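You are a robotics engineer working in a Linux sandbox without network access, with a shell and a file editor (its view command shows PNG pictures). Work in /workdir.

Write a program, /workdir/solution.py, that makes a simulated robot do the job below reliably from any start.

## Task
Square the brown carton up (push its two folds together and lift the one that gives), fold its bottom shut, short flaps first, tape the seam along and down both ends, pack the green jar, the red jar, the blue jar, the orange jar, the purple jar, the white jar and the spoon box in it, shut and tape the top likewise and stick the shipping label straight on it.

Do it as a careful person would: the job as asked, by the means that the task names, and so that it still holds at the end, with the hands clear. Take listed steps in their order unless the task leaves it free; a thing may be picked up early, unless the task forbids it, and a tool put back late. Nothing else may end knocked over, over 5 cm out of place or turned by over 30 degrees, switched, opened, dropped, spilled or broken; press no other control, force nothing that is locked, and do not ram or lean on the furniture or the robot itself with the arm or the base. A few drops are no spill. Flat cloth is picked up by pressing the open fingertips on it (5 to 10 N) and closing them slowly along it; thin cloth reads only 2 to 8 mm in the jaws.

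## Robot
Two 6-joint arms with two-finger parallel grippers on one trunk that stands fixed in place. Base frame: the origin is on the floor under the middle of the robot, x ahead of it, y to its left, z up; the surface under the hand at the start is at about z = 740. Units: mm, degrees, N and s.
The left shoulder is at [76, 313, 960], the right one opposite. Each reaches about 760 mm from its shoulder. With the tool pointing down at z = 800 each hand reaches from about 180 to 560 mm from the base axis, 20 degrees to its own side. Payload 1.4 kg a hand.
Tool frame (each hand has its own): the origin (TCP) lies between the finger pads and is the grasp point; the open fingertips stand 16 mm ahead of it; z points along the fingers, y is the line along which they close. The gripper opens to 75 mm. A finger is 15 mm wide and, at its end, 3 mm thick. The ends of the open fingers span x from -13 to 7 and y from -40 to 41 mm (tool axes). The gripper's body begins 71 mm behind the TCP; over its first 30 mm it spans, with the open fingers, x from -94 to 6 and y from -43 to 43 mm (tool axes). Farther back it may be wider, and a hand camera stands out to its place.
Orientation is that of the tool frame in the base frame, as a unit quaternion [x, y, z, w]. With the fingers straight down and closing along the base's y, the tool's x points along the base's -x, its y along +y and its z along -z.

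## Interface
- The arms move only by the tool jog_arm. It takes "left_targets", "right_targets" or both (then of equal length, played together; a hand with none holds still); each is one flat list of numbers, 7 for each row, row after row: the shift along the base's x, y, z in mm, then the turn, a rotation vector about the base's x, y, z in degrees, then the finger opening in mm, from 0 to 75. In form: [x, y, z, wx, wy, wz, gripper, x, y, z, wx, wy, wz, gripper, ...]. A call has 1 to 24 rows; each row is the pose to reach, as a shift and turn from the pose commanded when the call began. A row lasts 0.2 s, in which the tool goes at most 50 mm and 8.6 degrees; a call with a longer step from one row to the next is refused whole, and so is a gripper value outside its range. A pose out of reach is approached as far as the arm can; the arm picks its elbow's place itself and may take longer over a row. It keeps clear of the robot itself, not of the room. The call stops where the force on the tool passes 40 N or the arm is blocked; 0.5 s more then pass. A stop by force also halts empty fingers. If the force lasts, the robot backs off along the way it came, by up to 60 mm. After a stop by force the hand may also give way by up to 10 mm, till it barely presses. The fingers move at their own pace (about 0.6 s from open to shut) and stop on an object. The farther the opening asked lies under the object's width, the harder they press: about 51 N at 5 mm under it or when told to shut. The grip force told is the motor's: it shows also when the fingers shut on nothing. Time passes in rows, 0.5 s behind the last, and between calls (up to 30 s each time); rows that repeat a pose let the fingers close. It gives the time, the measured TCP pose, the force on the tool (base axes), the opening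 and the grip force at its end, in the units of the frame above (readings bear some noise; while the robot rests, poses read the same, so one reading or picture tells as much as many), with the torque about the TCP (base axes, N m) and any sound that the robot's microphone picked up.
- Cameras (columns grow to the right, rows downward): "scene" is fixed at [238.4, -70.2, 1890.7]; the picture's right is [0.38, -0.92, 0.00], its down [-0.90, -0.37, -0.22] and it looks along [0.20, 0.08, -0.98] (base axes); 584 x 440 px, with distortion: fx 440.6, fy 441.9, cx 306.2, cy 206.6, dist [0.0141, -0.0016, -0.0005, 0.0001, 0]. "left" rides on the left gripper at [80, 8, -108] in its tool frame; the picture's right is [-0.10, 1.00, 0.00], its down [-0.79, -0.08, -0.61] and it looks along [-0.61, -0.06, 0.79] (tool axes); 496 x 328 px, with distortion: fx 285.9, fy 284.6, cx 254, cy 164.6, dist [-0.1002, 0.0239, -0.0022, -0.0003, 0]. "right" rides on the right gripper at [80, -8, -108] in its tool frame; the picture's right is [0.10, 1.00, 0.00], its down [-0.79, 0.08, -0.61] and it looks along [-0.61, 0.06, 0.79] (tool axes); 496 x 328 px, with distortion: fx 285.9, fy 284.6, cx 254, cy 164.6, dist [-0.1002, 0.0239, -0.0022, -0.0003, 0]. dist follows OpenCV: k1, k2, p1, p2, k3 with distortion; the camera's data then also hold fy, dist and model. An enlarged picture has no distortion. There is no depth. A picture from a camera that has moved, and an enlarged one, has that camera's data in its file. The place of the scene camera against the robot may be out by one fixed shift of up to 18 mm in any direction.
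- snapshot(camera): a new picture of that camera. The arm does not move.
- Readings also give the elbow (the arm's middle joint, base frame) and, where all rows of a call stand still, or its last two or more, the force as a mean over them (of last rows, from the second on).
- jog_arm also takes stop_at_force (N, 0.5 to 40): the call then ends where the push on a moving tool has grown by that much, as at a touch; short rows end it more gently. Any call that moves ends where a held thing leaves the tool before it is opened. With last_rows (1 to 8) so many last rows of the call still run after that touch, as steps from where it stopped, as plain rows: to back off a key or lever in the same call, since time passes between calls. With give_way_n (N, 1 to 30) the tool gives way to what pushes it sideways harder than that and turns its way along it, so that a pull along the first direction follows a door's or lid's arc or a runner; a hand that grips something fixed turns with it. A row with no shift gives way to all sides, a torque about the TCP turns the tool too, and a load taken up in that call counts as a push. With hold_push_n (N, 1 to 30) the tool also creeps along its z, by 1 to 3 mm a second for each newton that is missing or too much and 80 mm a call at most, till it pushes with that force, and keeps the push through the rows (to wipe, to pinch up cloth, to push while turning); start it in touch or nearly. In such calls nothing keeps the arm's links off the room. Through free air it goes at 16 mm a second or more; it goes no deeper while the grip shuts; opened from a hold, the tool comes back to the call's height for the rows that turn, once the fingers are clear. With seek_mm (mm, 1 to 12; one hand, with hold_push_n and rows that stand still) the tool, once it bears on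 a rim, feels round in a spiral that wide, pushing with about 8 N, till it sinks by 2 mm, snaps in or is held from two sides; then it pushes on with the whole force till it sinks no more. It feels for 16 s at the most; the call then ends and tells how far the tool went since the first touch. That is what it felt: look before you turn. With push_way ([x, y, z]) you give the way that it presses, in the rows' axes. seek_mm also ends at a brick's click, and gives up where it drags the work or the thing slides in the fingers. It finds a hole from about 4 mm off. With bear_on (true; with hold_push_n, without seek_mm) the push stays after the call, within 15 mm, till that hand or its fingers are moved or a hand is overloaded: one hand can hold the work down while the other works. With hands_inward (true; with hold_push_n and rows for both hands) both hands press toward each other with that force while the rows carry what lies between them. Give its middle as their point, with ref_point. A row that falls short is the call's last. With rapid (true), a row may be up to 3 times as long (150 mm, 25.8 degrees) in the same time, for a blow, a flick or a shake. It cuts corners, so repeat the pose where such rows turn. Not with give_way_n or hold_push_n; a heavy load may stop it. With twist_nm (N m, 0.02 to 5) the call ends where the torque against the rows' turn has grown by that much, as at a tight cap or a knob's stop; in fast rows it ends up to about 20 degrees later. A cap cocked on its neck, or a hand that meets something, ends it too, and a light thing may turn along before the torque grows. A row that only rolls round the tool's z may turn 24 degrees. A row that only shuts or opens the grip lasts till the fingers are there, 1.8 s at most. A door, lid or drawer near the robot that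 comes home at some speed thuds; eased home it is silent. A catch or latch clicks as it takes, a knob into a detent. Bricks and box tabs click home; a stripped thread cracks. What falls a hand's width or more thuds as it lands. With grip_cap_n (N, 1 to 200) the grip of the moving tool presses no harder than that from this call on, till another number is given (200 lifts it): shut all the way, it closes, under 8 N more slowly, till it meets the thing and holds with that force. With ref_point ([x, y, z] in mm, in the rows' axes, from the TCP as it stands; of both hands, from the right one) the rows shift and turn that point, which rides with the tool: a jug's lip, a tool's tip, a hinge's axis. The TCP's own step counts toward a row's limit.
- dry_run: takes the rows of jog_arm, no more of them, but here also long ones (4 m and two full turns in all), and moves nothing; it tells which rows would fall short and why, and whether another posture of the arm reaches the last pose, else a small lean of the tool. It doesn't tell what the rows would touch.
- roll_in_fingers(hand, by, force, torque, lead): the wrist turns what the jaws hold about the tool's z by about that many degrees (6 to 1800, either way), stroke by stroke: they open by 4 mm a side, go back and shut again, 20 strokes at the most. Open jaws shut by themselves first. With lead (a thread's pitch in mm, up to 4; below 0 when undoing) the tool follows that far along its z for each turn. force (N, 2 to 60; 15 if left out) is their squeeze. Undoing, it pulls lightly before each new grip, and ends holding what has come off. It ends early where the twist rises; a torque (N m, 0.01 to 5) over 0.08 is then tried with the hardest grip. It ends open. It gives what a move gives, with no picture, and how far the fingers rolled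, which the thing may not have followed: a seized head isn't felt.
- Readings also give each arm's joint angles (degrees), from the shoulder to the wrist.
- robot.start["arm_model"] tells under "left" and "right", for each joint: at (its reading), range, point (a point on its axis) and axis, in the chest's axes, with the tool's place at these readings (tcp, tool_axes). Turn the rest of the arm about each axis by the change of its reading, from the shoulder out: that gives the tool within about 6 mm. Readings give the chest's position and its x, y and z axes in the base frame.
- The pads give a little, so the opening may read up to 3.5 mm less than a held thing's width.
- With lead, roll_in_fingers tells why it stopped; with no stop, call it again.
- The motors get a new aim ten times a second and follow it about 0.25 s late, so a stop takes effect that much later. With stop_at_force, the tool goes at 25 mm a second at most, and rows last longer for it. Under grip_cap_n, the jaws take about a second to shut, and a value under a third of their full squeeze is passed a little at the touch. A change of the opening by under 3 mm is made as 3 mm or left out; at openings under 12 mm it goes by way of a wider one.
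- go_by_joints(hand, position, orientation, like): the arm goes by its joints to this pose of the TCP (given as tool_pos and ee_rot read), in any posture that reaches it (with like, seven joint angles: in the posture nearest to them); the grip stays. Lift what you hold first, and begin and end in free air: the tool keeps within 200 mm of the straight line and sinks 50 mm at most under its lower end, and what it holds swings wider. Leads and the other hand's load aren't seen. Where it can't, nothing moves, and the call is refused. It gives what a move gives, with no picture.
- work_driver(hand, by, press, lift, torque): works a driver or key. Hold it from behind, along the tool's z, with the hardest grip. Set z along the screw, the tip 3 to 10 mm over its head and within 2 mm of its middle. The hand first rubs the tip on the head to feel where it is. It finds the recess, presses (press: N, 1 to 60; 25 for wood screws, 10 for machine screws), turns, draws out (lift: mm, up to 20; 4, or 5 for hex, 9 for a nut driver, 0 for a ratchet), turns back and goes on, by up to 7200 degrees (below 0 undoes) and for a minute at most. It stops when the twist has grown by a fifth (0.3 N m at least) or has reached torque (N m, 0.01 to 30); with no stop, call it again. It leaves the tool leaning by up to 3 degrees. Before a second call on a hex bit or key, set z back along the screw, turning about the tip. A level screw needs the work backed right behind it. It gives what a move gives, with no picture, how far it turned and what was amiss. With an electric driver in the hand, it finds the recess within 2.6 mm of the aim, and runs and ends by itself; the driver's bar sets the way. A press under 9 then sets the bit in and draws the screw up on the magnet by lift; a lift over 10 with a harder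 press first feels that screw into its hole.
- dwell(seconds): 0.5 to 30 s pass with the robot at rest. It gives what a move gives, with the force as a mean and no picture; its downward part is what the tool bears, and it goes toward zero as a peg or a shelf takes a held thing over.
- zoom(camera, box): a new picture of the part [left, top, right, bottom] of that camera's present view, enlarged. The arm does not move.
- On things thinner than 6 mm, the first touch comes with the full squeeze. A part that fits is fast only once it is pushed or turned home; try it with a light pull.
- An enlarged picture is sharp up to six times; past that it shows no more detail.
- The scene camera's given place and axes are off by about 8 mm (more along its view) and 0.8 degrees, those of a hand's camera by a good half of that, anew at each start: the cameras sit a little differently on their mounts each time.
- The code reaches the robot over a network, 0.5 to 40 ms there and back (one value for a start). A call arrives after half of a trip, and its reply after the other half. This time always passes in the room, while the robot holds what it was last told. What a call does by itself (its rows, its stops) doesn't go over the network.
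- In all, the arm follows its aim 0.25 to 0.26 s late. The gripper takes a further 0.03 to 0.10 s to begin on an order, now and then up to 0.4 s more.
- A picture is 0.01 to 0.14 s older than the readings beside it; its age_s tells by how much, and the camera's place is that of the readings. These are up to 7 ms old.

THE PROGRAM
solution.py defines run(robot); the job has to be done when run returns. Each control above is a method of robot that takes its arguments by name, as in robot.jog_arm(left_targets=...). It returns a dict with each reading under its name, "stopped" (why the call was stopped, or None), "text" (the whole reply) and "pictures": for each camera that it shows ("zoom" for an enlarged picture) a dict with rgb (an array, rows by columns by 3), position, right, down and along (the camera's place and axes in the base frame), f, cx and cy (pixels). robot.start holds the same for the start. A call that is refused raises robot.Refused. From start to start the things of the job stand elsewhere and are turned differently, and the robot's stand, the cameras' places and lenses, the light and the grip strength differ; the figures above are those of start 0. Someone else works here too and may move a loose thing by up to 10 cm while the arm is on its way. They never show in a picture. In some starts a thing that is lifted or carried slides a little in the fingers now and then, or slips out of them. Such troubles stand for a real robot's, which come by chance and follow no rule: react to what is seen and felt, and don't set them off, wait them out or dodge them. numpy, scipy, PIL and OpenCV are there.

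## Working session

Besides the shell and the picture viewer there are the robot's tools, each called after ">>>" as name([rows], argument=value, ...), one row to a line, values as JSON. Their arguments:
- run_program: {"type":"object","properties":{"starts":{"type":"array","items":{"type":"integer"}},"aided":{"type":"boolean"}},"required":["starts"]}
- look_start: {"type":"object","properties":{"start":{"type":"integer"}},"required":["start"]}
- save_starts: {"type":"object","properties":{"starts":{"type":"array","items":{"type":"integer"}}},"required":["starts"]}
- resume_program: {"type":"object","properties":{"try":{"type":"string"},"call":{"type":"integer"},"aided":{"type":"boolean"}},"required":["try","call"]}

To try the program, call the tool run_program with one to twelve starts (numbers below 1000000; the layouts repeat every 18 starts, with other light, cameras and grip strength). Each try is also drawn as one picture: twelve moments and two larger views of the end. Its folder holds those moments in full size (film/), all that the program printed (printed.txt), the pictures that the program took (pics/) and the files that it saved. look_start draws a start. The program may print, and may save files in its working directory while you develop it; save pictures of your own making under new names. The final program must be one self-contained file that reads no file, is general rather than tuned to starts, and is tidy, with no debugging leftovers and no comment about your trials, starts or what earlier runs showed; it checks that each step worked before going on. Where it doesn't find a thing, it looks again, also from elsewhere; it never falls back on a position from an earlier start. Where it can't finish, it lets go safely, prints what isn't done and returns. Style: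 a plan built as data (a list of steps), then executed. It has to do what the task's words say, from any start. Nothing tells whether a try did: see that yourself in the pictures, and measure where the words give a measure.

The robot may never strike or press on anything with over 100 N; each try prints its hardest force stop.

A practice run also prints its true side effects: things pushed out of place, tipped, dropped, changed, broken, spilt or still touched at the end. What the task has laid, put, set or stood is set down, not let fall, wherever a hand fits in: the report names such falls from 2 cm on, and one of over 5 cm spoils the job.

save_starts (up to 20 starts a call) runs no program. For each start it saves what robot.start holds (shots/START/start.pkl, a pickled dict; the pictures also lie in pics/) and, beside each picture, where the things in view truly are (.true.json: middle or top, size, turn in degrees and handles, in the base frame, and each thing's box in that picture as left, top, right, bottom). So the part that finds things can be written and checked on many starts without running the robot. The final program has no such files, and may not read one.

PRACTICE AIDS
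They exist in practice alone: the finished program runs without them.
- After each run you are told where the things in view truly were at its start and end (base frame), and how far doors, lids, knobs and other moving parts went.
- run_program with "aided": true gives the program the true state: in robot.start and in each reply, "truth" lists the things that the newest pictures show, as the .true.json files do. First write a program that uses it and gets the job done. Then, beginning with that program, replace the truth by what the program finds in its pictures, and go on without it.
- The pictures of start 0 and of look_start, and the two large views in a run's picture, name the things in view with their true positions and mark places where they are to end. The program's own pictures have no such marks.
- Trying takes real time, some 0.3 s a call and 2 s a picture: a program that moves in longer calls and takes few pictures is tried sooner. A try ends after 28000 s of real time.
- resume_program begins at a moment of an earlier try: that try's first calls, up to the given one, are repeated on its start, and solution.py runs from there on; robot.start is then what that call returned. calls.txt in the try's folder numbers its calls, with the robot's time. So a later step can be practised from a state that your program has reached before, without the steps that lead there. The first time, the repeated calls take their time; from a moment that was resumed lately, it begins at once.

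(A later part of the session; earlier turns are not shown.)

>>> run_program(starts=[114,121,109,119,115,110,112,116,120,125])

```text
start 114: the program ran to its end; ended at 2034 s after 966 calls; force stops 0; side effects: none; picture: runs/071_start114/film.png
truly, at the start (base frame, mm): brown carton middle [373.0, 5.0, 742.0], turned -90.0 degrees; green jar middle [244.0, 161.0, 768.0], turned 162.0 degrees; brown carton inside top [333.0, 5.0, 818.0], turned -90.0 degrees; red jar middle [242.0, 236.0, 768.0], turned 97.0 degrees; blue jar middle [449.0, 180.0, 768.0], turned 134.0 degrees; orange jar middle [317.0, 239.0, 768.0], turned -89.0 degrees; purple jar middle [575.0, 93.0, 768.0], turned -171.0 degrees; white jar middle [446.0, 279.0, 768.0], turned -28.0 degrees; spoon box middle [600.0, 204.0, 756.0], turned 100.0 degrees; shipping label middle [483.0, -465.0, 815.0], turned -90.0 degrees; brown carton back bottom flap middle [289.0, -145.0, 751.0], turned to 0.0 degrees (shut 90.0, open 0.0); brown carton front bottom flap middle [289.0, 5.0, 742.0], turned to 0.0 degrees (shut 90.0, open 0.0); brown carton back wall middle [373.0, -145.0, 751.0], turned to 178.0 degrees (shut 90.0, open 0.0); brown carton left bottom flap middle [293.0, 40.0, 748.0], turned to 0.0 degrees (shut 90.0, open 0.0); brown carton left wall middle [373.0, 40.0, 748.0], turned to 2.0 degrees (shut 90.0, open 0.0); red baby shorts middle [434.0, 470.0, 768.0], its own corners (two of the hem, then the upper outer ends) [[416.0, 415.0, 745.0], [380.0, 486.0, 745.0], [438.0, 509.0, 745.0], [470.0, 514.0, 746.0]], the middle of its top edge [425.0, 547.0, 773.0], 33% lying open
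truly, at the end (base frame, mm): brown carton middle [449.0, 72.0, 787.0], turned -17.0 degrees; shipping label middle [419.0, -36.0, 835.0], turned -108.0 degrees; red tape gun middle [409.0, -332.0, 769.0], turned 2.0 degrees; red baby shorts middle [434.0, 470.0, 768.0], its own corners (two of the hem, then the upper outer ends) [[416.0, 415.0, 745.0], [380.0, 486.0, 745.0], [438.0, 509.0, 745.0], [470.0, 514.0, 746.0]], the middle of its top edge [425.0, 547.0, 773.0], 33% lying open; laundry basket middle [438.0, 475.0, 772.0], turned -90.0 degrees; label feeder middle [509.0, -465.0, 777.0], turned -90.0 degrees; brown carton back wall middle [409.0, -77.0, 787.0], turned to 91.6 degrees (shut 90.0, open 0.0); brown carton back top flap middle [420.0, -40.0, 833.0], turned to 90.3 degrees (shut 90.0, open 0.0); brown carton front top flap middle [438.0, 35.0, 833.0], turned to 90.2 degrees (shut 90.0, open 0.0); brown carton left top flap middle [359.0, 19.0, 829.0], turned to 90.0 degrees (shut 90.0, open 0.0); brown carton left wall middle [322.0, 29.0, 787.0], turned to 88.4 degrees (shut 90.0, open 0.0); brown carton right top flap middle [500.0, -24.0, 829.0], turned to 90.0 degrees (shut 90.0, open 0.0); bearing bush middle [408.0, -660.0, 749.0], turned -90.0 degrees
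truly, parts that move: brown carton back bottom flap turns from 90 (shut) to 0 (open) degrees: 0 at the start, 0 to 90.4 on the way, 90 at the end; brown carton front bottom flap turns from 90 (shut) to 0 (open) degrees: 0 at the start, 0 to 90.4 on the way, 90 at the end; brown carton back wall turns from 90 (shut) to 0 (open) degrees: 178 at the start, 45 to 178 on the way, 91.6 at the end; brown carton left bottom flap turns from 90 (shut) to 0 (open) degrees: 0 at the start, 0 to 162.6 on the way, 89.7 at the end; brown carton left wall turns from 90 (shut) to 0 (open) degrees: 2 at the start, 2 to 135 on the way, 88.4 at the end; brown carton left top flap turns from 90 (shut) to 0 (open) degrees: 0 at the start, -93.9 to 98.7 on the way, 90 at the end; brown carton front top flap turns from 90 (shut) to 0 (open) degrees: 0 at the start, -2.1 to 90.3 on the way, 90.2 at the end; brown carton back top flap turns from 90 (shut) to 0 (open) degrees: 0 at the start, -3.1 to 90.3 on the way, 90.3 at the end
The carton is packed, taped and labelled.

start 121: the program ran to its end; ended at 2228 s after 1057 calls; force stops 0; side effects: tape gun is still touched; picture: runs/071_start121/film.png
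truly, at the start (base frame, mm): brown carton middle [357.0, 172.0, 742.0], turned -88.0 degrees; green jar middle [201.0, 251.0, 768.0], turned 60.0 degrees; brown carton inside top [317.0, 171.0, 818.0], turned -88.0 degrees; red jar middle [261.0, 429.0, 768.0], turned -62.0 degrees; blue jar middle [375.0, 325.0, 768.0], turned 179.0 degrees; orange jar middle [367.0, 439.0, 768.0], turned 46.0 degrees; purple jar middle [505.0, 313.0, 768.0], turned -39.0 degrees; white jar middle [453.0, 397.0, 768.0], turned 16.0 degrees; spoon box middle [625.0, 370.0, 756.0], turned 102.0 degrees; brown carton back bottom flap middle [277.0, 20.0, 751.0], turned to 0.0 degrees (shut 90.0, open 0.0); brown carton back wall middle [361.0, 22.0, 751.0], turned to 178.0 degrees (shut 90.0, open 0.0); brown carton front bottom flap middle [273.0, 170.0, 742.0], turned to 0.0 degrees (shut 90.0, open 0.0); brown carton back top flap middle [445.0, 24.0, 751.0], turned to 0.0 degrees (shut 90.0, open 0.0); brown carton left bottom flap middle [276.0, 205.0, 748.0], turned to 0.0 degrees (shut 90.0, open 0.0); brown carton left wall middle [356.0, 207.0, 748.0], turned to 2.0 degrees (shut 90.0, open 0.0); red tape gun middle [389.0, -167.0, 769.0], turned -2.0 degrees
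truly, at the end (base frame, mm): brown carton middle [503.0, 106.0, 787.0], turned -24.0 degrees; blue jar middle [424.0, 18.0, 775.0], turned -170.0 degrees; purple jar middle [468.0, -1.0, 771.0], turned 92.0 degrees; spoon box middle [539.0, 5.0, 763.0], turned 66.0 degrees; shipping label middle [414.0, -335.0, 815.0], turned -92.0 degrees; red tape gun middle [295.0, -178.0, 772.0], turned 86.0 degrees; label feeder middle [440.0, -336.0, 777.0], turned -92.0 degrees; brown carton back wall middle [444.0, -36.0, 787.0], turned to 91.1 degrees (shut 90.0, open 0.0); brown carton back top flap middle [456.0, -8.0, 856.0], turned to 52.4 degrees (shut 90.0, open 0.0); brown carton left top flap middle [406.0, 65.0, 831.0], turned to 87.9 degrees (shut 90.0, open 0.0); brown carton left wall middle [371.0, 80.0, 787.0], turned to 88.9 degrees (shut 90.0, open 0.0); brown carton right top flap middle [541.0, 5.0, 831.0], turned to 87.9 degrees (shut 90.0, open 0.0); brown carton right bottom flap middle [541.0, 5.0, 745.0], turned to 89.7 degrees (shut 90.0, open 0.0); brown carton front top flap middle [491.0, 78.0, 856.0], turned to 52.2 degrees (shut 90.0, open 0.0); red baby shorts middle [434.0, 620.0, 768.0], its own corners (two of the hem, then the upper outer ends) [[416.0, 565.0, 745.0], [380.0, 636.0, 745.0], [438.0, 659.0, 745.0], [470.0, 664.0, 746.0]], the middle of its top edge [425.0, 697.0, 773.0], 33% lying open; laundry basket middle [438.0, 625.0, 772.0], turned -90.0 degrees
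truly, parts that move: brown carton back bottom flap turns from 90 (shut) to 0 (open) degrees: 0 at the start, 0 to 90.5 on the way, 90 at the end; brown carton back wall turns from 90 (shut) to 0 (open) degrees: 178 at the start, 45 to 178 on the way, 91.1 at the end; brown carton front bottom flap turns from 90 (shut) to 0 (open) degrees: 0 at the start, 0 to 90.5 on the way, 90 at the end; brown carton back top flap turns from 90 (shut) to 0 (open) degrees: 0 at the start, -1.5 to 90.3 on the way, 52.4 at the end; brown carton left bottom flap turns from 90 (shut) to 0 (open) degrees: 0 at the start, 0 to 160.4 on the way, 89.7 at the end; brown carton left wall turns from 90 (shut) to 0 (open) degrees: 2 at the start, 2 to 135 on the way, 88.9 at the end; brown carton left top flap turns from 90 (shut) to 0 (open) degrees: 0 at the start, -91.9 to 96.8 on the way, 87.9 at the end; brown carton front top flap turns from 90 (shut) to 0 (open) degrees: 0 at the start, -1.4 to 90.3 on the way, 52.2 at the end
tape the bottom: there is no room for the hands
tape the top: the tape did not stick
tape the top: something is in the way of the tape gun
tape the top: something is in the way of the tape gun
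tape the top: something is in the way of the tape gun
tape the top: something is in the way of the tape gun
tape the top: something is in the way of the tape gun
tape the top: something is in the way of the tape gun
tape the top: something is in the way of the tape gun
let go: something is in the way of the tape gun
let go: something is in the way of the tape gun
let go: something is in the way of the tape gun
let go: something is in the way of the tape gun
let go: something is in the way of the tape gun
let go: something is in the way of the tape gun
let go: something is in the way of the tape gun
let go: something is in the way of the tape gun
Not done: tape the top; stick the label on; put the tape gun back

start 109: the program ran to its end; ended at 1940 s after 955 calls; force stops 0; side effects: none; picture: runs/071_start109/film.png
truly, at the start (base frame, mm): brown carton middle [440.0, 66.0, 742.0], turned -81.0 degrees; green jar middle [291.0, 191.0, 768.0], turned -155.0 degrees; brown carton inside top [401.0, 60.0, 818.0], turned -81.0 degrees; red jar middle [297.0, 366.0, 768.0], turned -118.0 degrees; blue jar middle [317.0, 278.0, 768.0], turned -106.0 degrees; orange jar middle [409.0, 305.0, 768.0], turned 154.0 degrees; purple jar middle [590.0, 89.0, 768.0], turned 136.0 degrees; white jar middle [652.0, 331.0, 768.0], turned -111.0 degrees; spoon box middle [526.0, 259.0, 756.0], turned 46.0 degrees; shipping label middle [589.0, -420.0, 815.0], turned -101.0 degrees; brown carton front bottom flap middle [357.0, 54.0, 742.0], turned to 0.0 degrees (shut 90.0, open 0.0); brown carton back bottom flap middle [380.0, -95.0, 751.0], turned to 0.0 degrees (shut 90.0, open 0.0); brown carton left bottom flap middle [356.0, 89.0, 748.0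], turned to 0.0 degrees (shut 90.0, open 0.0); brown carton back wall middle [463.0, -82.0, 751.0], turned to 178.0 degrees (shut 90.0, open 0.0); brown carton left wall middle [435.0, 101.0, 748.0], turned to 2.0 degrees (shut 90.0, open 0.0); brown carton front top flap middle [523.0, 78.0, 742.0], turned to 0.0 degrees (shut 90.0, open 0.0)
truly, at the end (base frame, mm): brown carton middle [438.0, 19.0, 787.0], turned -35.0 degrees; shipping label middle [412.0, -16.0, 835.0], turned 54.0 degrees; red tape gun middle [473.0, -274.0, 769.0], turned 5.0 degrees; brown carton back top flap middle [371.0, -75.0, 833.0], turned to 90.0 degrees (shut 90.0, open 0.0); brown carton back wall middle [349.0, -106.0, 787.0], turned to 90.2 degrees (shut 90.0, open 0.0); brown carton right top flap middle [453.0, -86.0, 829.0], turned to 89.9 degrees (shut 90.0, open 0.0); red baby shorts middle [484.0, 520.0, 768.0], its own corners (two of the hem, then the upper outer ends) [[466.0, 465.0, 745.0], [430.0, 536.0, 745.0], [488.0, 559.0, 745.0], [520.0, 564.0, 746.0]], the middle of its top edge [475.0, 597.0, 773.0], 33% lying open; laundry basket middle [488.0, 525.0, 772.0], turned -90.0 degrees; brown carton right wall middle [484.0, -108.0, 787.0], turned to 89.8 degrees (shut 90.0, open 0.0); label feeder middle [615.0, -425.0, 777.0], turned -101.0 degrees; brown carton front top flap middle [415.0, -12.0, 833.0], turned to 90.2 degrees (shut 90.0, open 0.0); bearing bush middle [458.0, -610.0, 749.0], turned -90.0 degrees; brown carton left top flap middle [333.0, -1.0, 829.0], turned to 89.9 degrees (shut 90.0, open 0.0); brown carton left wall middle [302.0, 21.0, 787.0], turned to 89.8 degrees (shut 90.0, open 0.0); thrust washer middle [523.0, -610.0, 743.0], turned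 -90.0 degrees
truly, parts that move: brown carton front bottom flap turns from 90 (shut) to 0 (open) degrees: 0 at the start, 0 to 90.4 on the way, 90 at the end; brown carton back bottom flap turns from 90 (shut) to 0 (open) degrees: 0 at the start, 0 to 90.4 on the way, 90 at the end; brown carton left bottom flap turns from 90 (shut) to 0 (open) degrees: 0 at the start, 0 to 162.7 on the way, 89.7 at the end; brown carton back wall turns from 90 (shut) to 0 (open) degrees: 178 at the start, 45 to 178 on the way, 90.2 at the end; brown carton left wall turns from 90 (shut) to 0 (open) degrees: 2 at the start, 2 to 135 on the way, 89.8 at the end; brown carton front top flap turns from 90 (shut) to 0 (open) degrees: 0 at the start, -1.8 to 90.3 on the way, 90.2 at the end; brown carton left top flap turns from 90 (shut) to 0 (open) degrees: 0 at the start, -94.2 to 98.3 on the way, 89.9 at the end; brown carton back top flap turns from 90 (shut) to 0 (open) degrees: 0 at the start, -1.5 to 90.3 on the way, 90 at the end
The carton is packed, taped and labelled.

start 119: the program ran to its end; ended at 1961 s after 911 calls; force stops 0; side effects: none; picture: runs/071_start119/film.png
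truly, at the start (base frame, mm): brown carton middle [453.0, 146.0, 742.0], turned -67.0 degrees; green jar middle [368.0, 428.0, 768.0], turned 82.0 degrees; brown carton inside top [417.0, 130.0, 818.0], turned -67.0 degrees; red jar middle [291.0, 497.0, 768.0], turned -23.0 degrees; blue jar middle [498.0, 322.0, 768.0], turned 129.0 degrees; orange jar middle [393.0, 333.0, 768.0], turned 56.0 degrees; purple jar middle [644.0, 96.0, 768.0], turned 82.0 degrees; white jar middle [545.0, 448.0, 768.0], turned 82.0 degrees; spoon box middle [594.0, 217.0, 756.0], turned 111.0 degrees; shipping label middle [577.0, -328.0, 815.0], turned -94.0 degrees; brown carton front bottom flap middle [376.0, 113.0, 742.0], turned to 0.0 degrees (shut 90.0, open 0.0); brown carton left bottom flap middle [366.0, 147.0, 748.0], turned to 0.0 degrees (shut 90.0, open 0.0); brown carton back bottom flap middle [435.0, -25.0, 751.0], turned to 0.0 degrees (shut 90.0, open 0.0); brown carton right bottom flap middle [453.0, -56.0, 744.0], turned to -0.0 degrees (shut 90.0, open 0.0); brown carton left wall middle [439.0, 178.0, 748.0], turned to 2.0 degrees (shut 90.0, open 0.0); brown carton back wall middle [512.0, 8.0, 751.0], turned to 178.0 degrees (shut 90.0, open 0.0)
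truly, at the end (base frame, mm): brown carton middle [480.0, 112.0, 787.0], turned -23.0 degrees; shipping label middle [437.0, 11.0, 835.0], turned -113.0 degrees; brown carton left top flap middle [381.0, 70.0, 829.0], turned to 90.0 degrees (shut 90.0, open 0.0); bearing bush middle [458.0, -510.0, 749.0], turned -90.0 degrees; brown carton front top flap middle [465.0, 77.0, 833.0], turned to 90.2 degrees (shut 90.0, open 0.0); brown carton left wall middle [346.0, 86.0, 787.0], turned to 90.8 degrees (shut 90.0, open 0.0); label feeder middle [602.0, -329.0, 777.0], turned -94.0 degrees; red tape gun middle [511.0, -177.0, 769.0], turned 1.0 degrees; thrust washer middle [523.0, -510.0, 743.0], turned -90.0 degrees; thumb nut middle [453.0, -580.0, 747.0], turned -90.0 degrees; brown carton back top flap middle [433.0, 6.0, 833.0], turned to 90.3 degrees (shut 90.0, open 0.0); red baby shorts middle [484.0, 620.0, 768.0], its own corners (two of the hem, then the upper outer ends) [[466.0, 565.0, 745.0], [430.0, 636.0, 745.0], [488.0, 659.0, 745.0], [520.0, 664.0, 746.0]], the middle of its top edge [475.0, 697.0, 773.0], 33% lying open; thumb nut middle [518.0, -580.0, 747.0], turned -90.0 degrees; brown carton back wall middle [417.0, -29.0, 787.0], turned to 89.2 degrees (shut 90.0, open 0.0); laundry basket middle [488.0, 625.0, 772.0], turned -90.0 degrees; brown carton right top flap middle [517.0, 13.0, 829.0], turned to 90.0 degrees (shut 90.0, open 0.0)
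truly, parts that move: brown carton front bottom flap turns from 90 (shut) to 0 (open) degrees: 0 at the start, 0 to 90.4 on the way, 90 at the end; brown carton left bottom flap turns from 90 (shut) to 0 (open) degrees: 0 at the start, 0 to 160.8 on the way, 89.7 at the end; brown carton back bottom flap turns from 90 (shut) to 0 (open) degrees: 0 at the start, 0 to 90.4 on the way, 90 at the end; brown carton right bottom flap turns from 90 (shut) to 0 (open) degrees: -0 at the start, -0 to 163.3 on the way, 89.7 at the end; brown carton left wall turns from 90 (shut) to 0 (open) degrees: 2 at the start, 2 to 135 on the way, 90.8 at the end; brown carton back wall turns from 90 (shut) to 0 (open) degrees: 178 at the start, 45 to 178 on the way, 89.2 at the end; brown carton left top flap turns from 90 (shut) to 0 (open) degrees: 0 at the start, -94.5 to 90 on the way, 90 at the end; brown carton front top flap turns from 90 (shut) to 0 (open) degrees: 0 at the start, -3 to 90.3 on the way, 90.2 at the end
The carton is packed, taped and labelled.

start 115: the program ran to its end; ended at 2091 s after 994 calls; force stops 0; side effects: none; picture: runs/071_start115/film.png
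truly, at the start (base frame, mm): brown carton middle [316.0, 4.0, 742.0], turned -91.0 degrees; green jar middle [209.0, 158.0, 768.0], turned -28.0 degrees; brown carton inside top [276.0, 4.0, 818.0], turned -91.0 degrees; red jar middle [425.0, 186.0, 768.0], turned 15.0 degrees; blue jar middle [320.0, 174.0, 768.0], turned -102.0 degrees; orange jar middle [244.0, 283.0, 768.0], turned -44.0 degrees; purple jar middle [524.0, -34.0, 768.0], turned -138.0 degrees; white jar middle [520.0, 98.0, 768.0], turned -8.0 degrees; spoon box middle [548.0, 211.0, 756.0], turned 24.0 degrees; shipping label middle [417.0, -478.0, 815.0], turned -95.0 degrees; brown carton back bottom flap middle [230.0, -145.0, 751.0], turned to 0.0 degrees (shut 90.0, open 0.0); brown carton back wall middle [314.0, -146.0, 751.0], turned to 178.0 degrees (shut 90.0, open 0.0); brown carton left wall middle [316.0, 39.0, 748.0], turned to 2.0 degrees (shut 90.0, open 0.0); brown carton left top flap middle [396.0, 38.0, 748.0], turned to 0.0 degrees (shut 90.0, open 0.0); brown carton front bottom flap middle [232.0, 5.0, 742.0], turned to 0.0 degrees (shut 90.0, open 0.0); brown carton right bottom flap middle [233.0, -180.0, 744.0], turned to -0.0 degrees (shut 90.0, open 0.0)
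truly, at the end (base frame, mm): brown carton middle [487.0, -6.0, 787.0], turned -87.0 degrees; shipping label middle [377.0, -8.0, 835.0], turned 2.0 degrees; red tape gun middle [370.0, -318.0, 769.0], turned 0.0 degrees; red baby shorts middle [384.0, 470.0, 768.0], its own corners (two of the hem, then the upper outer ends) [[366.0, 415.0, 745.0], [330.0, 486.0, 745.0], [388.0, 509.0, 745.0], [420.0, 515.0, 746.0]], the middle of its top edge [375.0, 547.0, 773.0], 33% lying open; laundry basket middle [388.0, 475.0, 772.0], turned -90.0 degrees; label feeder middle [443.0, -481.0, 777.0], turned -95.0 degrees; brown carton right top flap middle [414.0, -82.0, 829.0], turned to 89.9 degrees (shut 90.0, open 0.0); brown carton right wall middle [416.0, -120.0, 787.0], turned to 90.4 degrees (shut 90.0, open 0.0); brown carton left wall middle [405.0, 103.0, 787.0], turned to 90.4 degrees (shut 90.0, open 0.0); brown carton left top flap middle [407.0, 65.0, 829.0], turned to 89.9 degrees (shut 90.0, open 0.0); brown carton back top flap middle [372.0, -10.0, 833.0], turned to 90.2 degrees (shut 90.0, open 0.0); brown carton front top flap middle [449.0, -7.0, 833.0], turned to 90.2 degrees (shut 90.0, open 0.0); brown carton back wall middle [334.0, -12.0, 787.0], turned to 89.6 degrees (shut 90.0, open 0.0); thrust washer middle [423.0, -660.0, 743.0], turned -90.0 degrees
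truly, parts that move: brown carton back bottom flap turns from 90 (shut) to 0 (open) degrees: 0 at the start, 0 to 90.4 on the way, 90 at the end; brown carton back wall turns from 90 (shut) to 0 (open) degrees: 178 at the start, 45 to 178 on the way, 89.6 at the end; brown carton left wall turns from 90 (shut) to 0 (open) degrees: 2 at the start, 2 to 135 on the way, 90.4 at the end; brown carton left top flap turns from 90 (shut) to 0 (open) degrees: 0 at the start, -93.8 to 97.6 on the way, 89.9 at the end; brown carton front bottom flap turns from 90 (shut) to 0 (open) degrees: 0 at the start, 0 to 90.4 on the way, 90 at the end; brown carton right bottom flap turns from 90 (shut) to 0 (open) degrees: -0 at the start, -0 to 159.6 on the way, 89.7 at the end; brown carton left bottom flap turns from 90 (shut) to 0 (open) degrees: 0 at the start, 0 to 161.9 on the way, 89.7 at the end; brown carton front top flap turns from 90 (shut) to 0 (open) degrees: 0 at the start, -1.5 to 90.3 on the way, 90.2 at the end
square the carton up: the carton has been moved
The carton is packed, taped and labelled.

start 110: the program ran to its end; ended at 2068 s after 949 calls; force stops 0; side effects: none; picture: runs/071_start110/film.png
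truly, at the start (base frame, mm): brown carton middle [398.0, 134.0, 742.0], turned -88.0 degrees; green jar middle [424.0, 298.0, 768.0], turned 104.0 degrees; brown carton inside top [358.0, 132.0, 818.0], turned -88.0 degrees; red jar middle [516.0, 390.0, 768.0], turned -75.0 degrees; blue jar middle [651.0, 327.0, 768.0], turned 139.0 degrees; orange jar middle [404.0, 419.0, 768.0], turned -10.0 degrees; purple jar middle [297.0, 323.0, 768.0], turned -113.0 degrees; white jar middle [608.0, 102.0, 768.0], turned 173.0 degrees; spoon box middle [579.0, 218.0, 756.0], turned 125.0 degrees; shipping label middle [488.0, -379.0, 815.0], turned -89.0 degrees; brown carton back bottom flap middle [320.0, -19.0, 751.0], turned to 0.0 degrees (shut 90.0, open 0.0); brown carton front bottom flap middle [314.0, 130.0, 742.0], turned to 0.0 degrees (shut 90.0, open 0.0); brown carton back wall middle [404.0, -16.0, 751.0], turned to 178.0 degrees (shut 90.0, open 0.0); brown carton left bottom flap middle [317.0, 166.0, 748.0], turned to 0.0 degrees (shut 90.0, open 0.0); brown carton left wall middle [397.0, 169.0, 748.0], turned to 2.0 degrees (shut 90.0, open 0.0); brown carton back top flap middle [488.0, -13.0, 751.0], turned to 0.0 degrees (shut 90.0, open 0.0)
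truly, at the end (base frame, mm): brown carton middle [515.0, 68.0, 787.0], turned -26.0 degrees; shipping label middle [465.0, -29.0, 835.0], turned -117.0 degrees; label feeder middle [514.0, -378.0, 777.0], turned -89.0 degrees; red tape gun middle [432.0, -220.0, 769.0], turned 0.0 degrees; bearing bush middle [408.0, -560.0, 749.0], turned -90.0 degrees; red baby shorts middle [434.0, 570.0, 768.0], its own corners (two of the hem, then the upper outer ends) [[416.0, 515.0, 745.0], [380.0, 586.0, 745.0], [438.0, 609.0, 745.0], [470.0, 614.0, 746.0]], the middle of its top edge [425.0, 647.0, 773.0], 33% lying open; laundry basket middle [438.0, 575.0, 772.0], turned -90.0 degrees; thrust washer middle [473.0, -560.0, 743.0], turned -90.0 degrees; brown carton left top flap middle [415.0, 31.0, 829.0], turned to 90.0 degrees (shut 90.0, open 0.0); brown carton back wall middle [447.0, -70.0, 787.0], turned to 89.8 degrees (shut 90.0, open 0.0); brown carton left wall middle [380.0, 48.0, 787.0], turned to 90.2 degrees (shut 90.0, open 0.0); brown carton back top flap middle [464.0, -35.0, 833.0], turned to 90.3 degrees (shut 90.0, open 0.0); brown carton front top flap middle [498.0, 34.0, 833.0], turned to 90.2 degrees (shut 90.0, open 0.0); thumb nut middle [403.0, -630.0, 747.0], turned -90.0 degrees; thumb nut middle [468.0, -630.0, 747.0], turned -90.0 degrees; brown carton right top flap middle [547.0, -33.0, 829.0], turned to 90.0 degrees (shut 90.0, open 0.0)
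truly, parts that move: brown carton back bottom flap turns from 90 (shut) to 0 (open) degrees: 0 at the start, 0 to 90.4 on the way, 90 at the end; brown carton front bottom flap turns from 90 (shut) to 0 (open) degrees: 0 at the start, 0 to 90.4 on the way, 90 at the end; brown carton back wall turns from 90 (shut) to 0 (open) degrees: 178 at the start, 45 to 178 on the way, 89.8 at the end; brown carton left bottom flap turns from 90 (shut) to 0 (open) degrees: 0 at the start, 0 to 160.1 on the way, 89.7 at the end; brown carton left wall turns from 90 (shut) to 0 (open) degrees: 2 at the start, 2 to 135 on the way, 90.2 at the end; brown carton back top flap turns from 90 (shut) to 0 (open) degrees: 0 at the start, -1.9 to 90.3 on the way, 90.3 at the end; brown carton left top flap turns from 90 (shut) to 0 (open) degrees: 0 at the start, -94.3 to 98.2 on the way, 90 at the end; brown carton front top flap turns from 90 (shut) to 0 (open) degrees: 0 at the start, -1.3 to 90.3 on the way, 90.2 at the end
The carton is packed, taped and labelled.

start 112: the program ran to its end; ended at 788 s after 474 calls; force stops 0; side effects: tape gun is still touched; picture: runs/071_start112/film.png
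truly, at the start (base frame, mm): brown carton middle [415.0, 54.0, 742.0], turned -78.0 degrees; green jar middle [485.0, 230.0, 768.0], turned -31.0 degrees; brown carton inside top [377.0, 46.0, 818.0], turned -78.0 degrees; red jar middle [351.0, 425.0, 768.0], turned -67.0 degrees; blue jar middle [574.0, 292.0, 768.0], turned 163.0 degrees; orange jar middle [773.0, 245.0, 768.0], turned 43.0 degrees; purple jar middle [373.0, 234.0, 768.0], turned -100.0 degrees; white jar middle [450.0, 319.0, 768.0], turned 18.0 degrees; spoon box middle [664.0, 230.0, 756.0], turned -86.0 degrees; shipping label middle [673.0, -432.0, 815.0], turned -95.0 degrees; brown carton front bottom flap middle [334.0, 37.0, 742.0], turned to 0.0 degrees (shut 90.0, open 0.0); brown carton back bottom flap middle [365.0, -110.0, 751.0], turned to 0.0 degrees (shut 90.0, open 0.0); brown carton left bottom flap middle [330.0, 72.0, 748.0], turned to 0.0 degrees (shut 90.0, open 0.0); brown carton right bottom flap middle [376.0, -143.0, 744.0], turned to -0.0 degrees (shut 90.0, open 0.0); brown carton left wall middle [408.0, 89.0, 748.0], turned to 2.0 degrees (shut 90.0, open 0.0); brown carton back wall middle [447.0, -92.0, 751.0], turned to 178.0 degrees (shut 90.0, open 0.0)
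truly, at the end (base frame, mm): brown carton middle [404.0, -106.0, 861.0], turned -33.0 degrees; green jar middle [485.0, 230.0, 768.0], turned -31.0 degrees; brown carton inside top [446.0, -42.0, 901.0], turned -33.0 degrees; red jar middle [351.0, 425.0, 768.0], turned -67.0 degrees; blue jar middle [574.0, 292.0, 768.0], turned 163.0 degrees; orange jar middle [773.0, 245.0, 768.0], turned 43.0 degrees; purple jar middle [335.0, 297.0, 768.0], turned 20.0 degrees; white jar middle [450.0, 319.0, 768.0], turned 18.0 degrees; spoon box middle [664.0, 230.0, 756.0], turned -86.0 degrees; shipping label middle [673.0, -432.0, 815.0], turned -95.0 degrees; red tape gun middle [513.0, -283.0, 769.0], turned -1.0 degrees; brown carton front top flap middle [404.0, -106.0, 778.0], turned to 0.0 degrees (shut 90.0, open 0.0); brown carton right top flap middle [539.0, -104.0, 782.0], turned to -0.0 degrees (shut 90.0, open 0.0); brown carton right wall middle [539.0, -104.0, 861.0], turned to 90.2 degrees (shut 90.0, open 0.0); brown carton right bottom flap middle [507.0, -83.0, 903.0], turned to 90.8 degrees (shut 90.0, open 0.0); brown carton front bottom flap middle [420.0, -82.0, 932.0], turned to 48.4 degrees (shut 90.0, open 0.0)
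truly, parts that move: brown carton front bottom flap turns from 90 (shut) to 0 (open) degrees: 0 at the start, 0 to 90.4 on the way, 48.4 at the end; brown carton back bottom flap turns from 90 (shut) to 0 (open) degrees: 0 at the start, 0 to 90.4 on the way, 48.3 at the end; brown carton left bottom flap turns from 90 (shut) to 0 (open) degrees: 0 at the start, 0 to 159.6 on the way, 89.1 at the end; brown carton right bottom flap turns from 90 (shut) to 0 (open) degrees: -0 at the start, -0 to 162.4 on the way, 90.8 at the end; brown carton left wall turns from 90 (shut) to 0 (open) degrees: 2 at the start, 2 to 135 on the way, 90.2 at the end; brown carton back wall turns from 90 (shut) to 0 (open) degrees: 178 at the start, 45 to 178 on the way, 89.8 at the end; brown carton left top flap turns from 90 (shut) to 0 (open) degrees: 0 at the start, 0 to 0 on the way, -0 at the end; brown carton front top flap turns from 90 (shut) to 0 (open) degrees: 0 at the start, 0 to 0.7 on the way, 0 at the end
tape the bottom: something is in the way of the tape gun
tape the bottom: something is in the way of the tape gun
tape the bottom: something is in the way of the tape gun
tape the bottom: something is in the way of the tape gun
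tape the bottom: something is in the way of the tape gun
tape the bottom: something is in the way of the tape gun
tape the bottom: something is in the way of the tape gun
tape the bottom: something is in the way of the tape gun
let go: something is in the way of the tape gun
let go: something is in the way of the tape gun
let go: something is in the way of the tape gun
let go: something is in the way of the tape gun
let go: something is in the way of the tape gun
let go: something is in the way of the tape gun
let go: something is in the way of the tape gun
let go: something is in the way of the tape gun
Not done: tape the bottom; turn it right side up; spread the short top flaps; pack the green jar; pack the red jar; pack the blue jar; pack the orange jar; pack the purple jar; pack the white jar; pack the spoon box; raise the short top flaps; fold the top shut; tape the top; stick the label on; put the tape gun back

start 116: the program ran to its end; ended at 2259 s after 958 calls; force stops 0; side effects: none; picture: runs/071_start116/film.png
truly, at the start (base frame, mm): brown carton middle [355.0, 58.0, 742.0], turned -92.0 degrees; green jar middle [454.0, 205.0, 768.0], turned 154.0 degrees; brown carton inside top [315.0, 59.0, 818.0], turned -92.0 degrees; red jar middle [346.0, 312.0, 768.0], turned 75.0 degrees; blue jar middle [494.0, 289.0, 768.0], turned 23.0 degrees; orange jar middle [595.0, 223.0, 768.0], turned -34.0 degrees; purple jar middle [570.0, 125.0, 768.0], turned -123.0 degrees; white jar middle [294.0, 222.0, 768.0], turned 82.0 degrees; spoon box middle [570.0, -100.0, 756.0], turned -115.0 degrees; shipping label middle [499.0, -436.0, 815.0], turned -91.0 degrees; brown carton left wall middle [356.0, 93.0, 748.0], turned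 to 2.0 degrees (shut 90.0, open 0.0); brown carton left bottom flap middle [276.0, 96.0, 748.0], turned to 0.0 degrees (shut 90.0, open 0.0); brown carton back bottom flap middle [266.0, -89.0, 751.0], turned to 0.0 degrees (shut 90.0, open 0.0); brown carton back wall middle [350.0, -92.0, 751.0], turned to 178.0 degrees (shut 90.0, open 0.0); brown carton left top flap middle [436.0, 90.0, 748.0], turned to 0.0 degrees (shut 90.0, open 0.0); brown carton front bottom flap middle [271.0, 61.0, 742.0], turned to 0.0 degrees (shut 90.0, open 0.0)
truly, at the end (base frame, mm): brown carton middle [424.0, -155.0, 787.0], turned -82.0 degrees; orange jar middle [374.0, -127.0, 775.0], turned -57.0 degrees; white jar middle [383.0, -173.0, 771.0], turned -30.0 degrees; spoon box middle [357.0, -238.0, 763.0], turned 9.0 degrees; shipping label middle [499.0, -436.0, 815.0], turned -91.0 degrees; brown carton right top flap middle [358.0, -240.0, 831.0], turned to 87.9 degrees (shut 90.0, open 0.0); brown carton back top flap middle [302.0, -175.0, 857.0], turned to 51.0 degrees (shut 90.0, open 0.0); brown carton right wall middle [364.0, -278.0, 787.0], turned to 88.7 degrees (shut 90.0, open 0.0); brown carton front top flap middle [400.0, -158.0, 862.0], turned to 39.7 degrees (shut 90.0, open 0.0); red tape gun middle [358.0, -369.0, 769.0], turned 58.0 degrees; brown carton back wall middle [273.0, -179.0, 787.0], turned to 91.3 degrees (shut 90.0, open 0.0); brown carton left top flap middle [339.0, -94.0, 831.0], turned to 87.2 degrees (shut 90.0, open 0.0); label feeder middle [525.0, -436.0, 777.0], turned -91.0 degrees; red baby shorts middle [434.0, 520.0, 768.0], its own corners (two of the hem, then the upper outer ends) [[416.0, 465.0, 745.0], [380.0, 536.0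, 745.0], [438.0, 559.0, 745.0], [470.0, 564.0, 746.0]], the middle of its top edge [425.0, 597.0, 773.0], 33% lying open; laundry basket middle [438.0, 525.0, 772.0], turned -90.0 degrees; brown carton left wall middle [333.0, -56.0, 787.0], turned to 88.7 degrees (shut 90.0, open 0.0)
truly, parts that move: brown carton left wall turns from 90 (shut) to 0 (open) degrees: 2 at the start, 2 to 135 on the way, 88.7 at the end; brown carton left bottom flap turns from 90 (shut) to 0 (open) degrees: 0 at the start, 0 to 160.3 on the way, 89.7 at the end; brown carton back bottom flap turns from 90 (shut) to 0 (open) degrees: 0 at the start, 0 to 90.4 on the way, 90 at the end; brown carton back wall turns from 90 (shut) to 0 (open) degrees: 178 at the start, 45 to 178 on the way, 91.3 at the end; brown carton left top flap turns from 90 (shut) to 0 (open) degrees: 0 at the start, -92.9 to 97.8 on the way, 87.2 at the end; brown carton front bottom flap turns from 90 (shut) to 0 (open) degrees: 0 at the start, 0 to 90.3 on the way, 90 at the end; brown carton front top flap turns from 90 (shut) to 0 (open) degrees: 0 at the start, -1.5 to 90.3 on the way, 39.7 at the end; brown carton back top flap turns from 90 (shut) to 0 (open) degrees: 0 at the start, -1.5 to 90.3 on the way, 51 at the end
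pack the orange jar: the orange jar is no longer where it was
tape the top: there is no room for the carton
tape the top: there is no room for the carton
tape the top: there is no room for the carton
tape the top: there is no room for the carton
tape the top: there is no room for the carton
tape the top: there is no room for the carton
tape the top: there is no room for the carton
tape the top: there is no room for the carton
Not done: tape the top; stick the label on; put the tape gun back

start 120: the program ran to its end; ended at 2185 s after 997 calls; force stops 0; side effects: none; picture: runs/071_start120/film.png
truly, at the start (base frame, mm): brown carton middle [392.0, 55.0, 742.0], turned -91.0 degrees; green jar middle [242.0, 281.0, 768.0], turned -9.0 degrees; brown carton inside top [352.0, 56.0, 818.0], turned -91.0 degrees; red jar middle [318.0, 309.0, 768.0], turned 19.0 degrees; blue jar middle [263.0, 205.0, 768.0], turned 50.0 degrees; orange jar middle [417.0, 376.0, 768.0], turned 3.0 degrees; purple jar middle [585.0, 290.0, 768.0], turned 18.0 degrees; white jar middle [468.0, 223.0, 768.0], turned -79.0 degrees; spoon box middle [567.0, 23.0, 756.0], turned 92.0 degrees; shipping label middle [518.0, -425.0, 815.0], turned -92.0 degrees; brown carton back bottom flap middle [304.0, -92.0, 751.0], turned to 0.0 degrees (shut 90.0, open 0.0); brown carton back wall middle [388.0, -94.0, 751.0], turned to 178.0 degrees (shut 90.0, open 0.0); brown carton front bottom flap middle [308.0, 57.0, 742.0], turned to 0.0 degrees (shut 90.0, open 0.0); brown carton left bottom flap middle [313.0, 93.0, 748.0], turned to 0.0 degrees (shut 90.0, open 0.0); brown carton left wall middle [393.0, 91.0, 748.0], turned to 2.0 degrees (shut 90.0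, open 0.0); brown carton back top flap middle [472.0, -96.0, 751.0], turned to 0.0 degrees (shut 90.0, open 0.0)
truly, at the end (base frame, mm): brown carton middle [464.0, 29.0, 787.0], turned -33.0 degrees; shipping label middle [439.0, -8.0, 835.0], turned 57.0 degrees; red tape gun middle [421.0, -275.0, 769.0], turned -3.0 degrees; red baby shorts middle [434.0, 520.0, 768.0], its own corners (two of the hem, then the upper outer ends) [[416.0, 465.0, 745.0], [380.0, 536.0, 745.0], [438.0, 559.0, 745.0], [470.0, 565.0, 746.0]], the middle of its top edge [425.0, 598.0, 773.0], 33% lying open; label feeder middle [544.0, -426.0, 777.0], turned -92.0 degrees; laundry basket middle [438.0, 525.0, 772.0], turned -90.0 degrees; brown carton back top flap middle [403.0, -69.0, 833.0], turned to 90.0 degrees (shut 90.0, open 0.0); brown carton back wall middle [382.0, -101.0, 787.0], turned to 90.4 degrees (shut 90.0, open 0.0); brown carton right top flap middle [485.0, -76.0, 829.0], turned to 89.9 degrees (shut 90.0, open 0.0); bearing bush middle [408.0, -610.0, 749.0], turned -90.0 degrees; brown carton right wall middle [517.0, -96.0, 787.0], turned to 89.6 degrees (shut 90.0, open 0.0); brown carton left top flap middle [361.0, 4.0, 829.0], turned to 89.9 degrees (shut 90.0, open 0.0); brown carton left wall middle [329.0, 24.0, 787.0], turned to 89.6 degrees (shut 90.0, open 0.0); brown carton front top flap middle [443.0, -3.0, 833.0], turned to 90.2 degrees (shut 90.0, open 0.0); thrust washer middle [473.0, -610.0, 743.0], turned -90.0 degrees; thumb nut middle [403.0, -680.0, 747.0], turned -90.0 degrees
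truly, parts that move: brown carton back bottom flap turns from 90 (shut) to 0 (open) degrees: 0 at the start, 0 to 90.4 on the way, 90 at the end; brown carton back wall turns from 90 (shut) to 0 (open) degrees: 178 at the start, 45 to 178 on the way, 90.4 at the end; brown carton front bottom flap turns from 90 (shut) to 0 (open) degrees: 0 at the start, 0 to 90.4 on the way, 90 at the end; brown carton left bottom flap turns from 90 (shut) to 0 (open) degrees: 0 at the start, 0 to 160.9 on the way, 89.7 at the end; brown carton left wall turns from 90 (shut) to 0 (open) degrees: 2 at the start, 2 to 135.1 on the way, 89.6 at the end; brown carton back top flap turns from 90 (shut) to 0 (open) degrees: 0 at the start, -1.5 to 90.3 on the way, 90 at the end; brown carton left top flap turns from 90 (shut) to 0 (open) degrees: 0 at the start, -92.3 to 97.6 on the way, 89.9 at the end; brown carton front top flap turns from 90 (shut) to 0 (open) degrees: 0 at the start, -2.8 to 90.3 on the way, 90.2 at the end
The carton is packed, taped and labelled.

start 125: the program ran to its end; ended at 2061 s after 988 calls; force stops 0; side effects: none; picture: runs/071_start125/film.png
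truly, at the start (base frame, mm): brown carton middle [309.0, 81.0, 742.0], turned -92.0 degrees; green jar middle [281.0, 329.0, 768.0], turned -97.0 degrees; brown carton inside top [269.0, 83.0, 818.0], turned -92.0 degrees; red jar middle [360.0, 329.0, 768.0], turned -92.0 degrees; blue jar middle [556.0, 74.0, 768.0], turned 177.0 degrees; orange jar middle [232.0, 435.0, 768.0], turned -162.0 degrees; purple jar middle [594.0, 240.0, 768.0], turned 88.0 degrees; white jar middle [273.0, 245.0, 768.0], turned 140.0 degrees; spoon box middle [467.0, 262.0, 756.0], turned 166.0 degrees; brown carton front bottom flap middle [225.0, 85.0, 742.0], turned to 0.0 degrees (shut 90.0, open 0.0); brown carton left wall middle [310.0, 116.0, 748.0], turned to 2.0 degrees (shut 90.0, open 0.0); brown carton left bottom flap middle [230.0, 120.0, 748.0], turned to 0.0 degrees (shut 90.0, open 0.0); brown carton back wall middle [302.0, -68.0, 751.0], turned to 178.0 degrees (shut 90.0, open 0.0); brown carton back bottom flap middle [219.0, -65.0, 751.0], turned to 0.0 degrees (shut 90.0, open 0.0); brown carton front top flap middle [392.0, 78.0, 742.0], turned to 0.0 degrees (shut 90.0, open 0.0); brown carton left top flap middle [390.0, 113.0, 748.0], turned to 0.0 degrees (shut 90.0, open 0.0)
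truly, at the end (base frame, mm): brown carton middle [445.0, 15.0, 787.0], turned -26.0 degrees; shipping label middle [396.0, -84.0, 835.0], turned -116.0 degrees; red tape gun middle [413.0, -277.0, 769.0], turned 1.0 degrees; label feeder middle [466.0, -423.0, 777.0], turned -87.0 degrees; red baby shorts middle [434.0, 520.0, 768.0], its own corners (two of the hem, then the upper outer ends) [[416.0, 465.0, 745.0], [380.0, 536.0, 745.0], [438.0, 559.0, 745.0], [470.0, 564.0, 746.0]], the middle of its top edge [425.0, 597.0, 773.0], 33% lying open; brown carton back top flap middle [394.0, -88.0, 833.0], turned to 90.3 degrees (shut 90.0, open 0.0); brown carton back wall middle [377.0, -123.0, 787.0], turned to 90.0 degrees (shut 90.0, open 0.0); laundry basket middle [438.0, 525.0, 772.0], turned -90.0 degrees; brown carton right top flap middle [477.0, -86.0, 829.0], turned to 89.9 degrees (shut 90.0, open 0.0); brown carton left top flap middle [345.0, -21.0, 829.0], turned to 89.9 degrees (shut 90.0, open 0.0); brown carton right wall middle [511.0, -103.0, 787.0], turned to 90.0 degrees (shut 90.0, open 0.0); bearing bush middle [408.0, -610.0, 749.0], turned -90.0 degrees; brown carton front top flap middle [428.0, -19.0, 833.0], turned to 90.2 degrees (shut 90.0, open 0.0); thrust washer middle [473.0, -610.0, 743.0], turned -90.0 degrees; brown carton left wall middle [311.0, -5.0, 787.0], turned to 90.0 degrees (shut 90.0, open 0.0)
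truly, parts that move: brown carton front bottom flap turns from 90 (shut) to 0 (open) degrees: 0 at the start, 0 to 90.4 on the way, 90 at the end; brown carton left wall turns from 90 (shut) to 0 (open) degrees: 2 at the start, 2 to 135 on the way, 90 at the end; brown carton left bottom flap turns from 90 (shut) to 0 (open) degrees: 0 at the start, 0 to 161.9 on the way, 89.7 at the end; brown carton back wall turns from 90 (shut) to 0 (open) degrees: 178 at the start, 45 to 178 on the way, 90 at the end; brown carton back bottom flap turns from 90 (shut) to 0 (open) degrees: 0 at the start, 0 to 90.4 on the way, 90 at the end; brown carton front top flap turns from 90 (shut) to 0 (open) degrees: 0 at the start, -1.5 to 90.3 on the way, 90.2 at the end; brown carton left top flap turns from 90 (shut) to 0 (open) degrees: 0 at the start, -93.3 to 98.1 on the way, 89.9 at the end; brown carton back top flap turns from 90 (shut) to 0 (open) degrees: 0 at the start, -1.4 to 90.3 on the way, 90.3 at the end
pack the purple jar: the hand missed the purple jar
The carton is packed, taped and labelled.
```

```bash
cd /workdir; ls runs/071_start112/film runs/071_start112 | head -30; ls runs/071_start112/pics | grep png | sort -n | tail -8 | tr '\n' ' '; awk '{printf "%s:%s:%s ", $1,$2,substr($4,1,4)}' runs/071_start112/calls.txt | tail -c 1800
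```

```text
runs/071_start112:
calls.txt
film
film.png
pics
printed.txt
solution.py

runs/071_start112/film:
00_0s.png
01_36s.png
02_73s.png
03_117s.png
04_178s.png
05_255s.png
06_348s.png
07_447s.png
08_547s.png
09_599s.png
10_683s.png
11_788s.png
374_right.png 378_scene.png 385_scene.png 388_left.png 392_right.png 396_right.png 399_right.png 403_right.png 355:632.1:dwel 356:632.1:snap 357:634.0:jog_ 358:635.0:dwel 359:635.0:snap 360:638.0:jog_ 361:640.7:jog_ 362:641.7:dwel 363:641.7:snap 364:643.7:jog_ 365:645.2:jog_ 366:647.4:jog_ 367:650.0:jog_ 368:651.1:jog_ 369:653.0:jog_ 370:654.5:jog_ 371:656.0:jog_ 372:657.2:jog_ 373:657.9:go_b 374:660.3:jog_ 375:661.4:jog_ 376:663.3:jog_ 377:664.8:jog_ 378:666.3:jog_ 379:667.5:jog_ 380:668.2:go_b 381:669.2:jog_ 382:670.3:jog_ 383:672.1:jog_ 384:673.7:jog_ 385:675.2:jog_ 386:676.4:jog_ 387:677.1:go_b 388:678.1:jog_ 389:679.2:jog_ 390:681.1:jog_ 391:682.6:jog_ 392:684.1:jog_ 393:685.3:jog_ 394:686.0:go_b 395:687.0:jog_ 396:688.1:jog_ 397:690.0:jog_ 398:691.5:jog_ 399:693.0:jog_ 400:694.2:jog_ 401:694.9:go_b 402:695.9:jog_ 403:697.0:jog_ 404:698.8:jog_ 405:700.4:jog_ 406:701.9:jog_ 407:703.0:jog_ 408:703.8:go_b 409:704.7:jog_ 410:705.8:jog_ 411:707.7:jog_ 412:709.2:jog_ 413:710.7:jog_ 414:712.0:jog_ 415:712.7:go_b 416:713.7:jog_ 417:714.8:jog_ 418:716.7:jog_ 419:718.2:jog_ 420:719.8:jog_ 421:720.9:jog_ 422:721.6:go_b 423:722.6:jog_ 424:723.7:jog_ 425:725.5:jog_ 426:727.1:jog_ 427:728.6:jog_ 428:729.8:jog_ 429:730.5:go_b 430:731.5:jog_ 431:732.6:jog_ 432:734.4:jog_ 433:735.9:jog_ 434:737.4:jog_ 435:738.6:jog_ 436:739.3:go_b 437:740.3:jog_ 438:741.4:jog_ 439:743.2:jog_ 440:744.7:jog_ 441:746.3:jog_ 442:747.4:jog_ 443:748.1:go_b 444:749.1:jog_ 445:750.2:jog_ 446:752.0:jog_ 447:753.5:jog_ 448:755.1:jog_ 449:756.2:jog_ 450:757.0:go_b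 451:757.9:jog_ 452:759.1:jog_ 453:760.9:jog_ 454:762.5:jog_ 455:764.0:jog_ 456:765.2:jog_ 457:765.9:go_b 458:766.9:jog_ 459:768.0:jog_ 460:769.8:jog_ 461:771.4:jog_ 462:772.9:jog_ 463:774.1:jog_ 464:774.8:go_b 465:775.8:jog_ 466:776.9:jog_ 467:778.7:jog_ 468:780.3:jog_ 469:781.8:jog_ 470:783.0:jog_ 471:783.7:go_b 472:784.7:jog_ 473:785.8:jog_ 474:787.6:jog_ 
```

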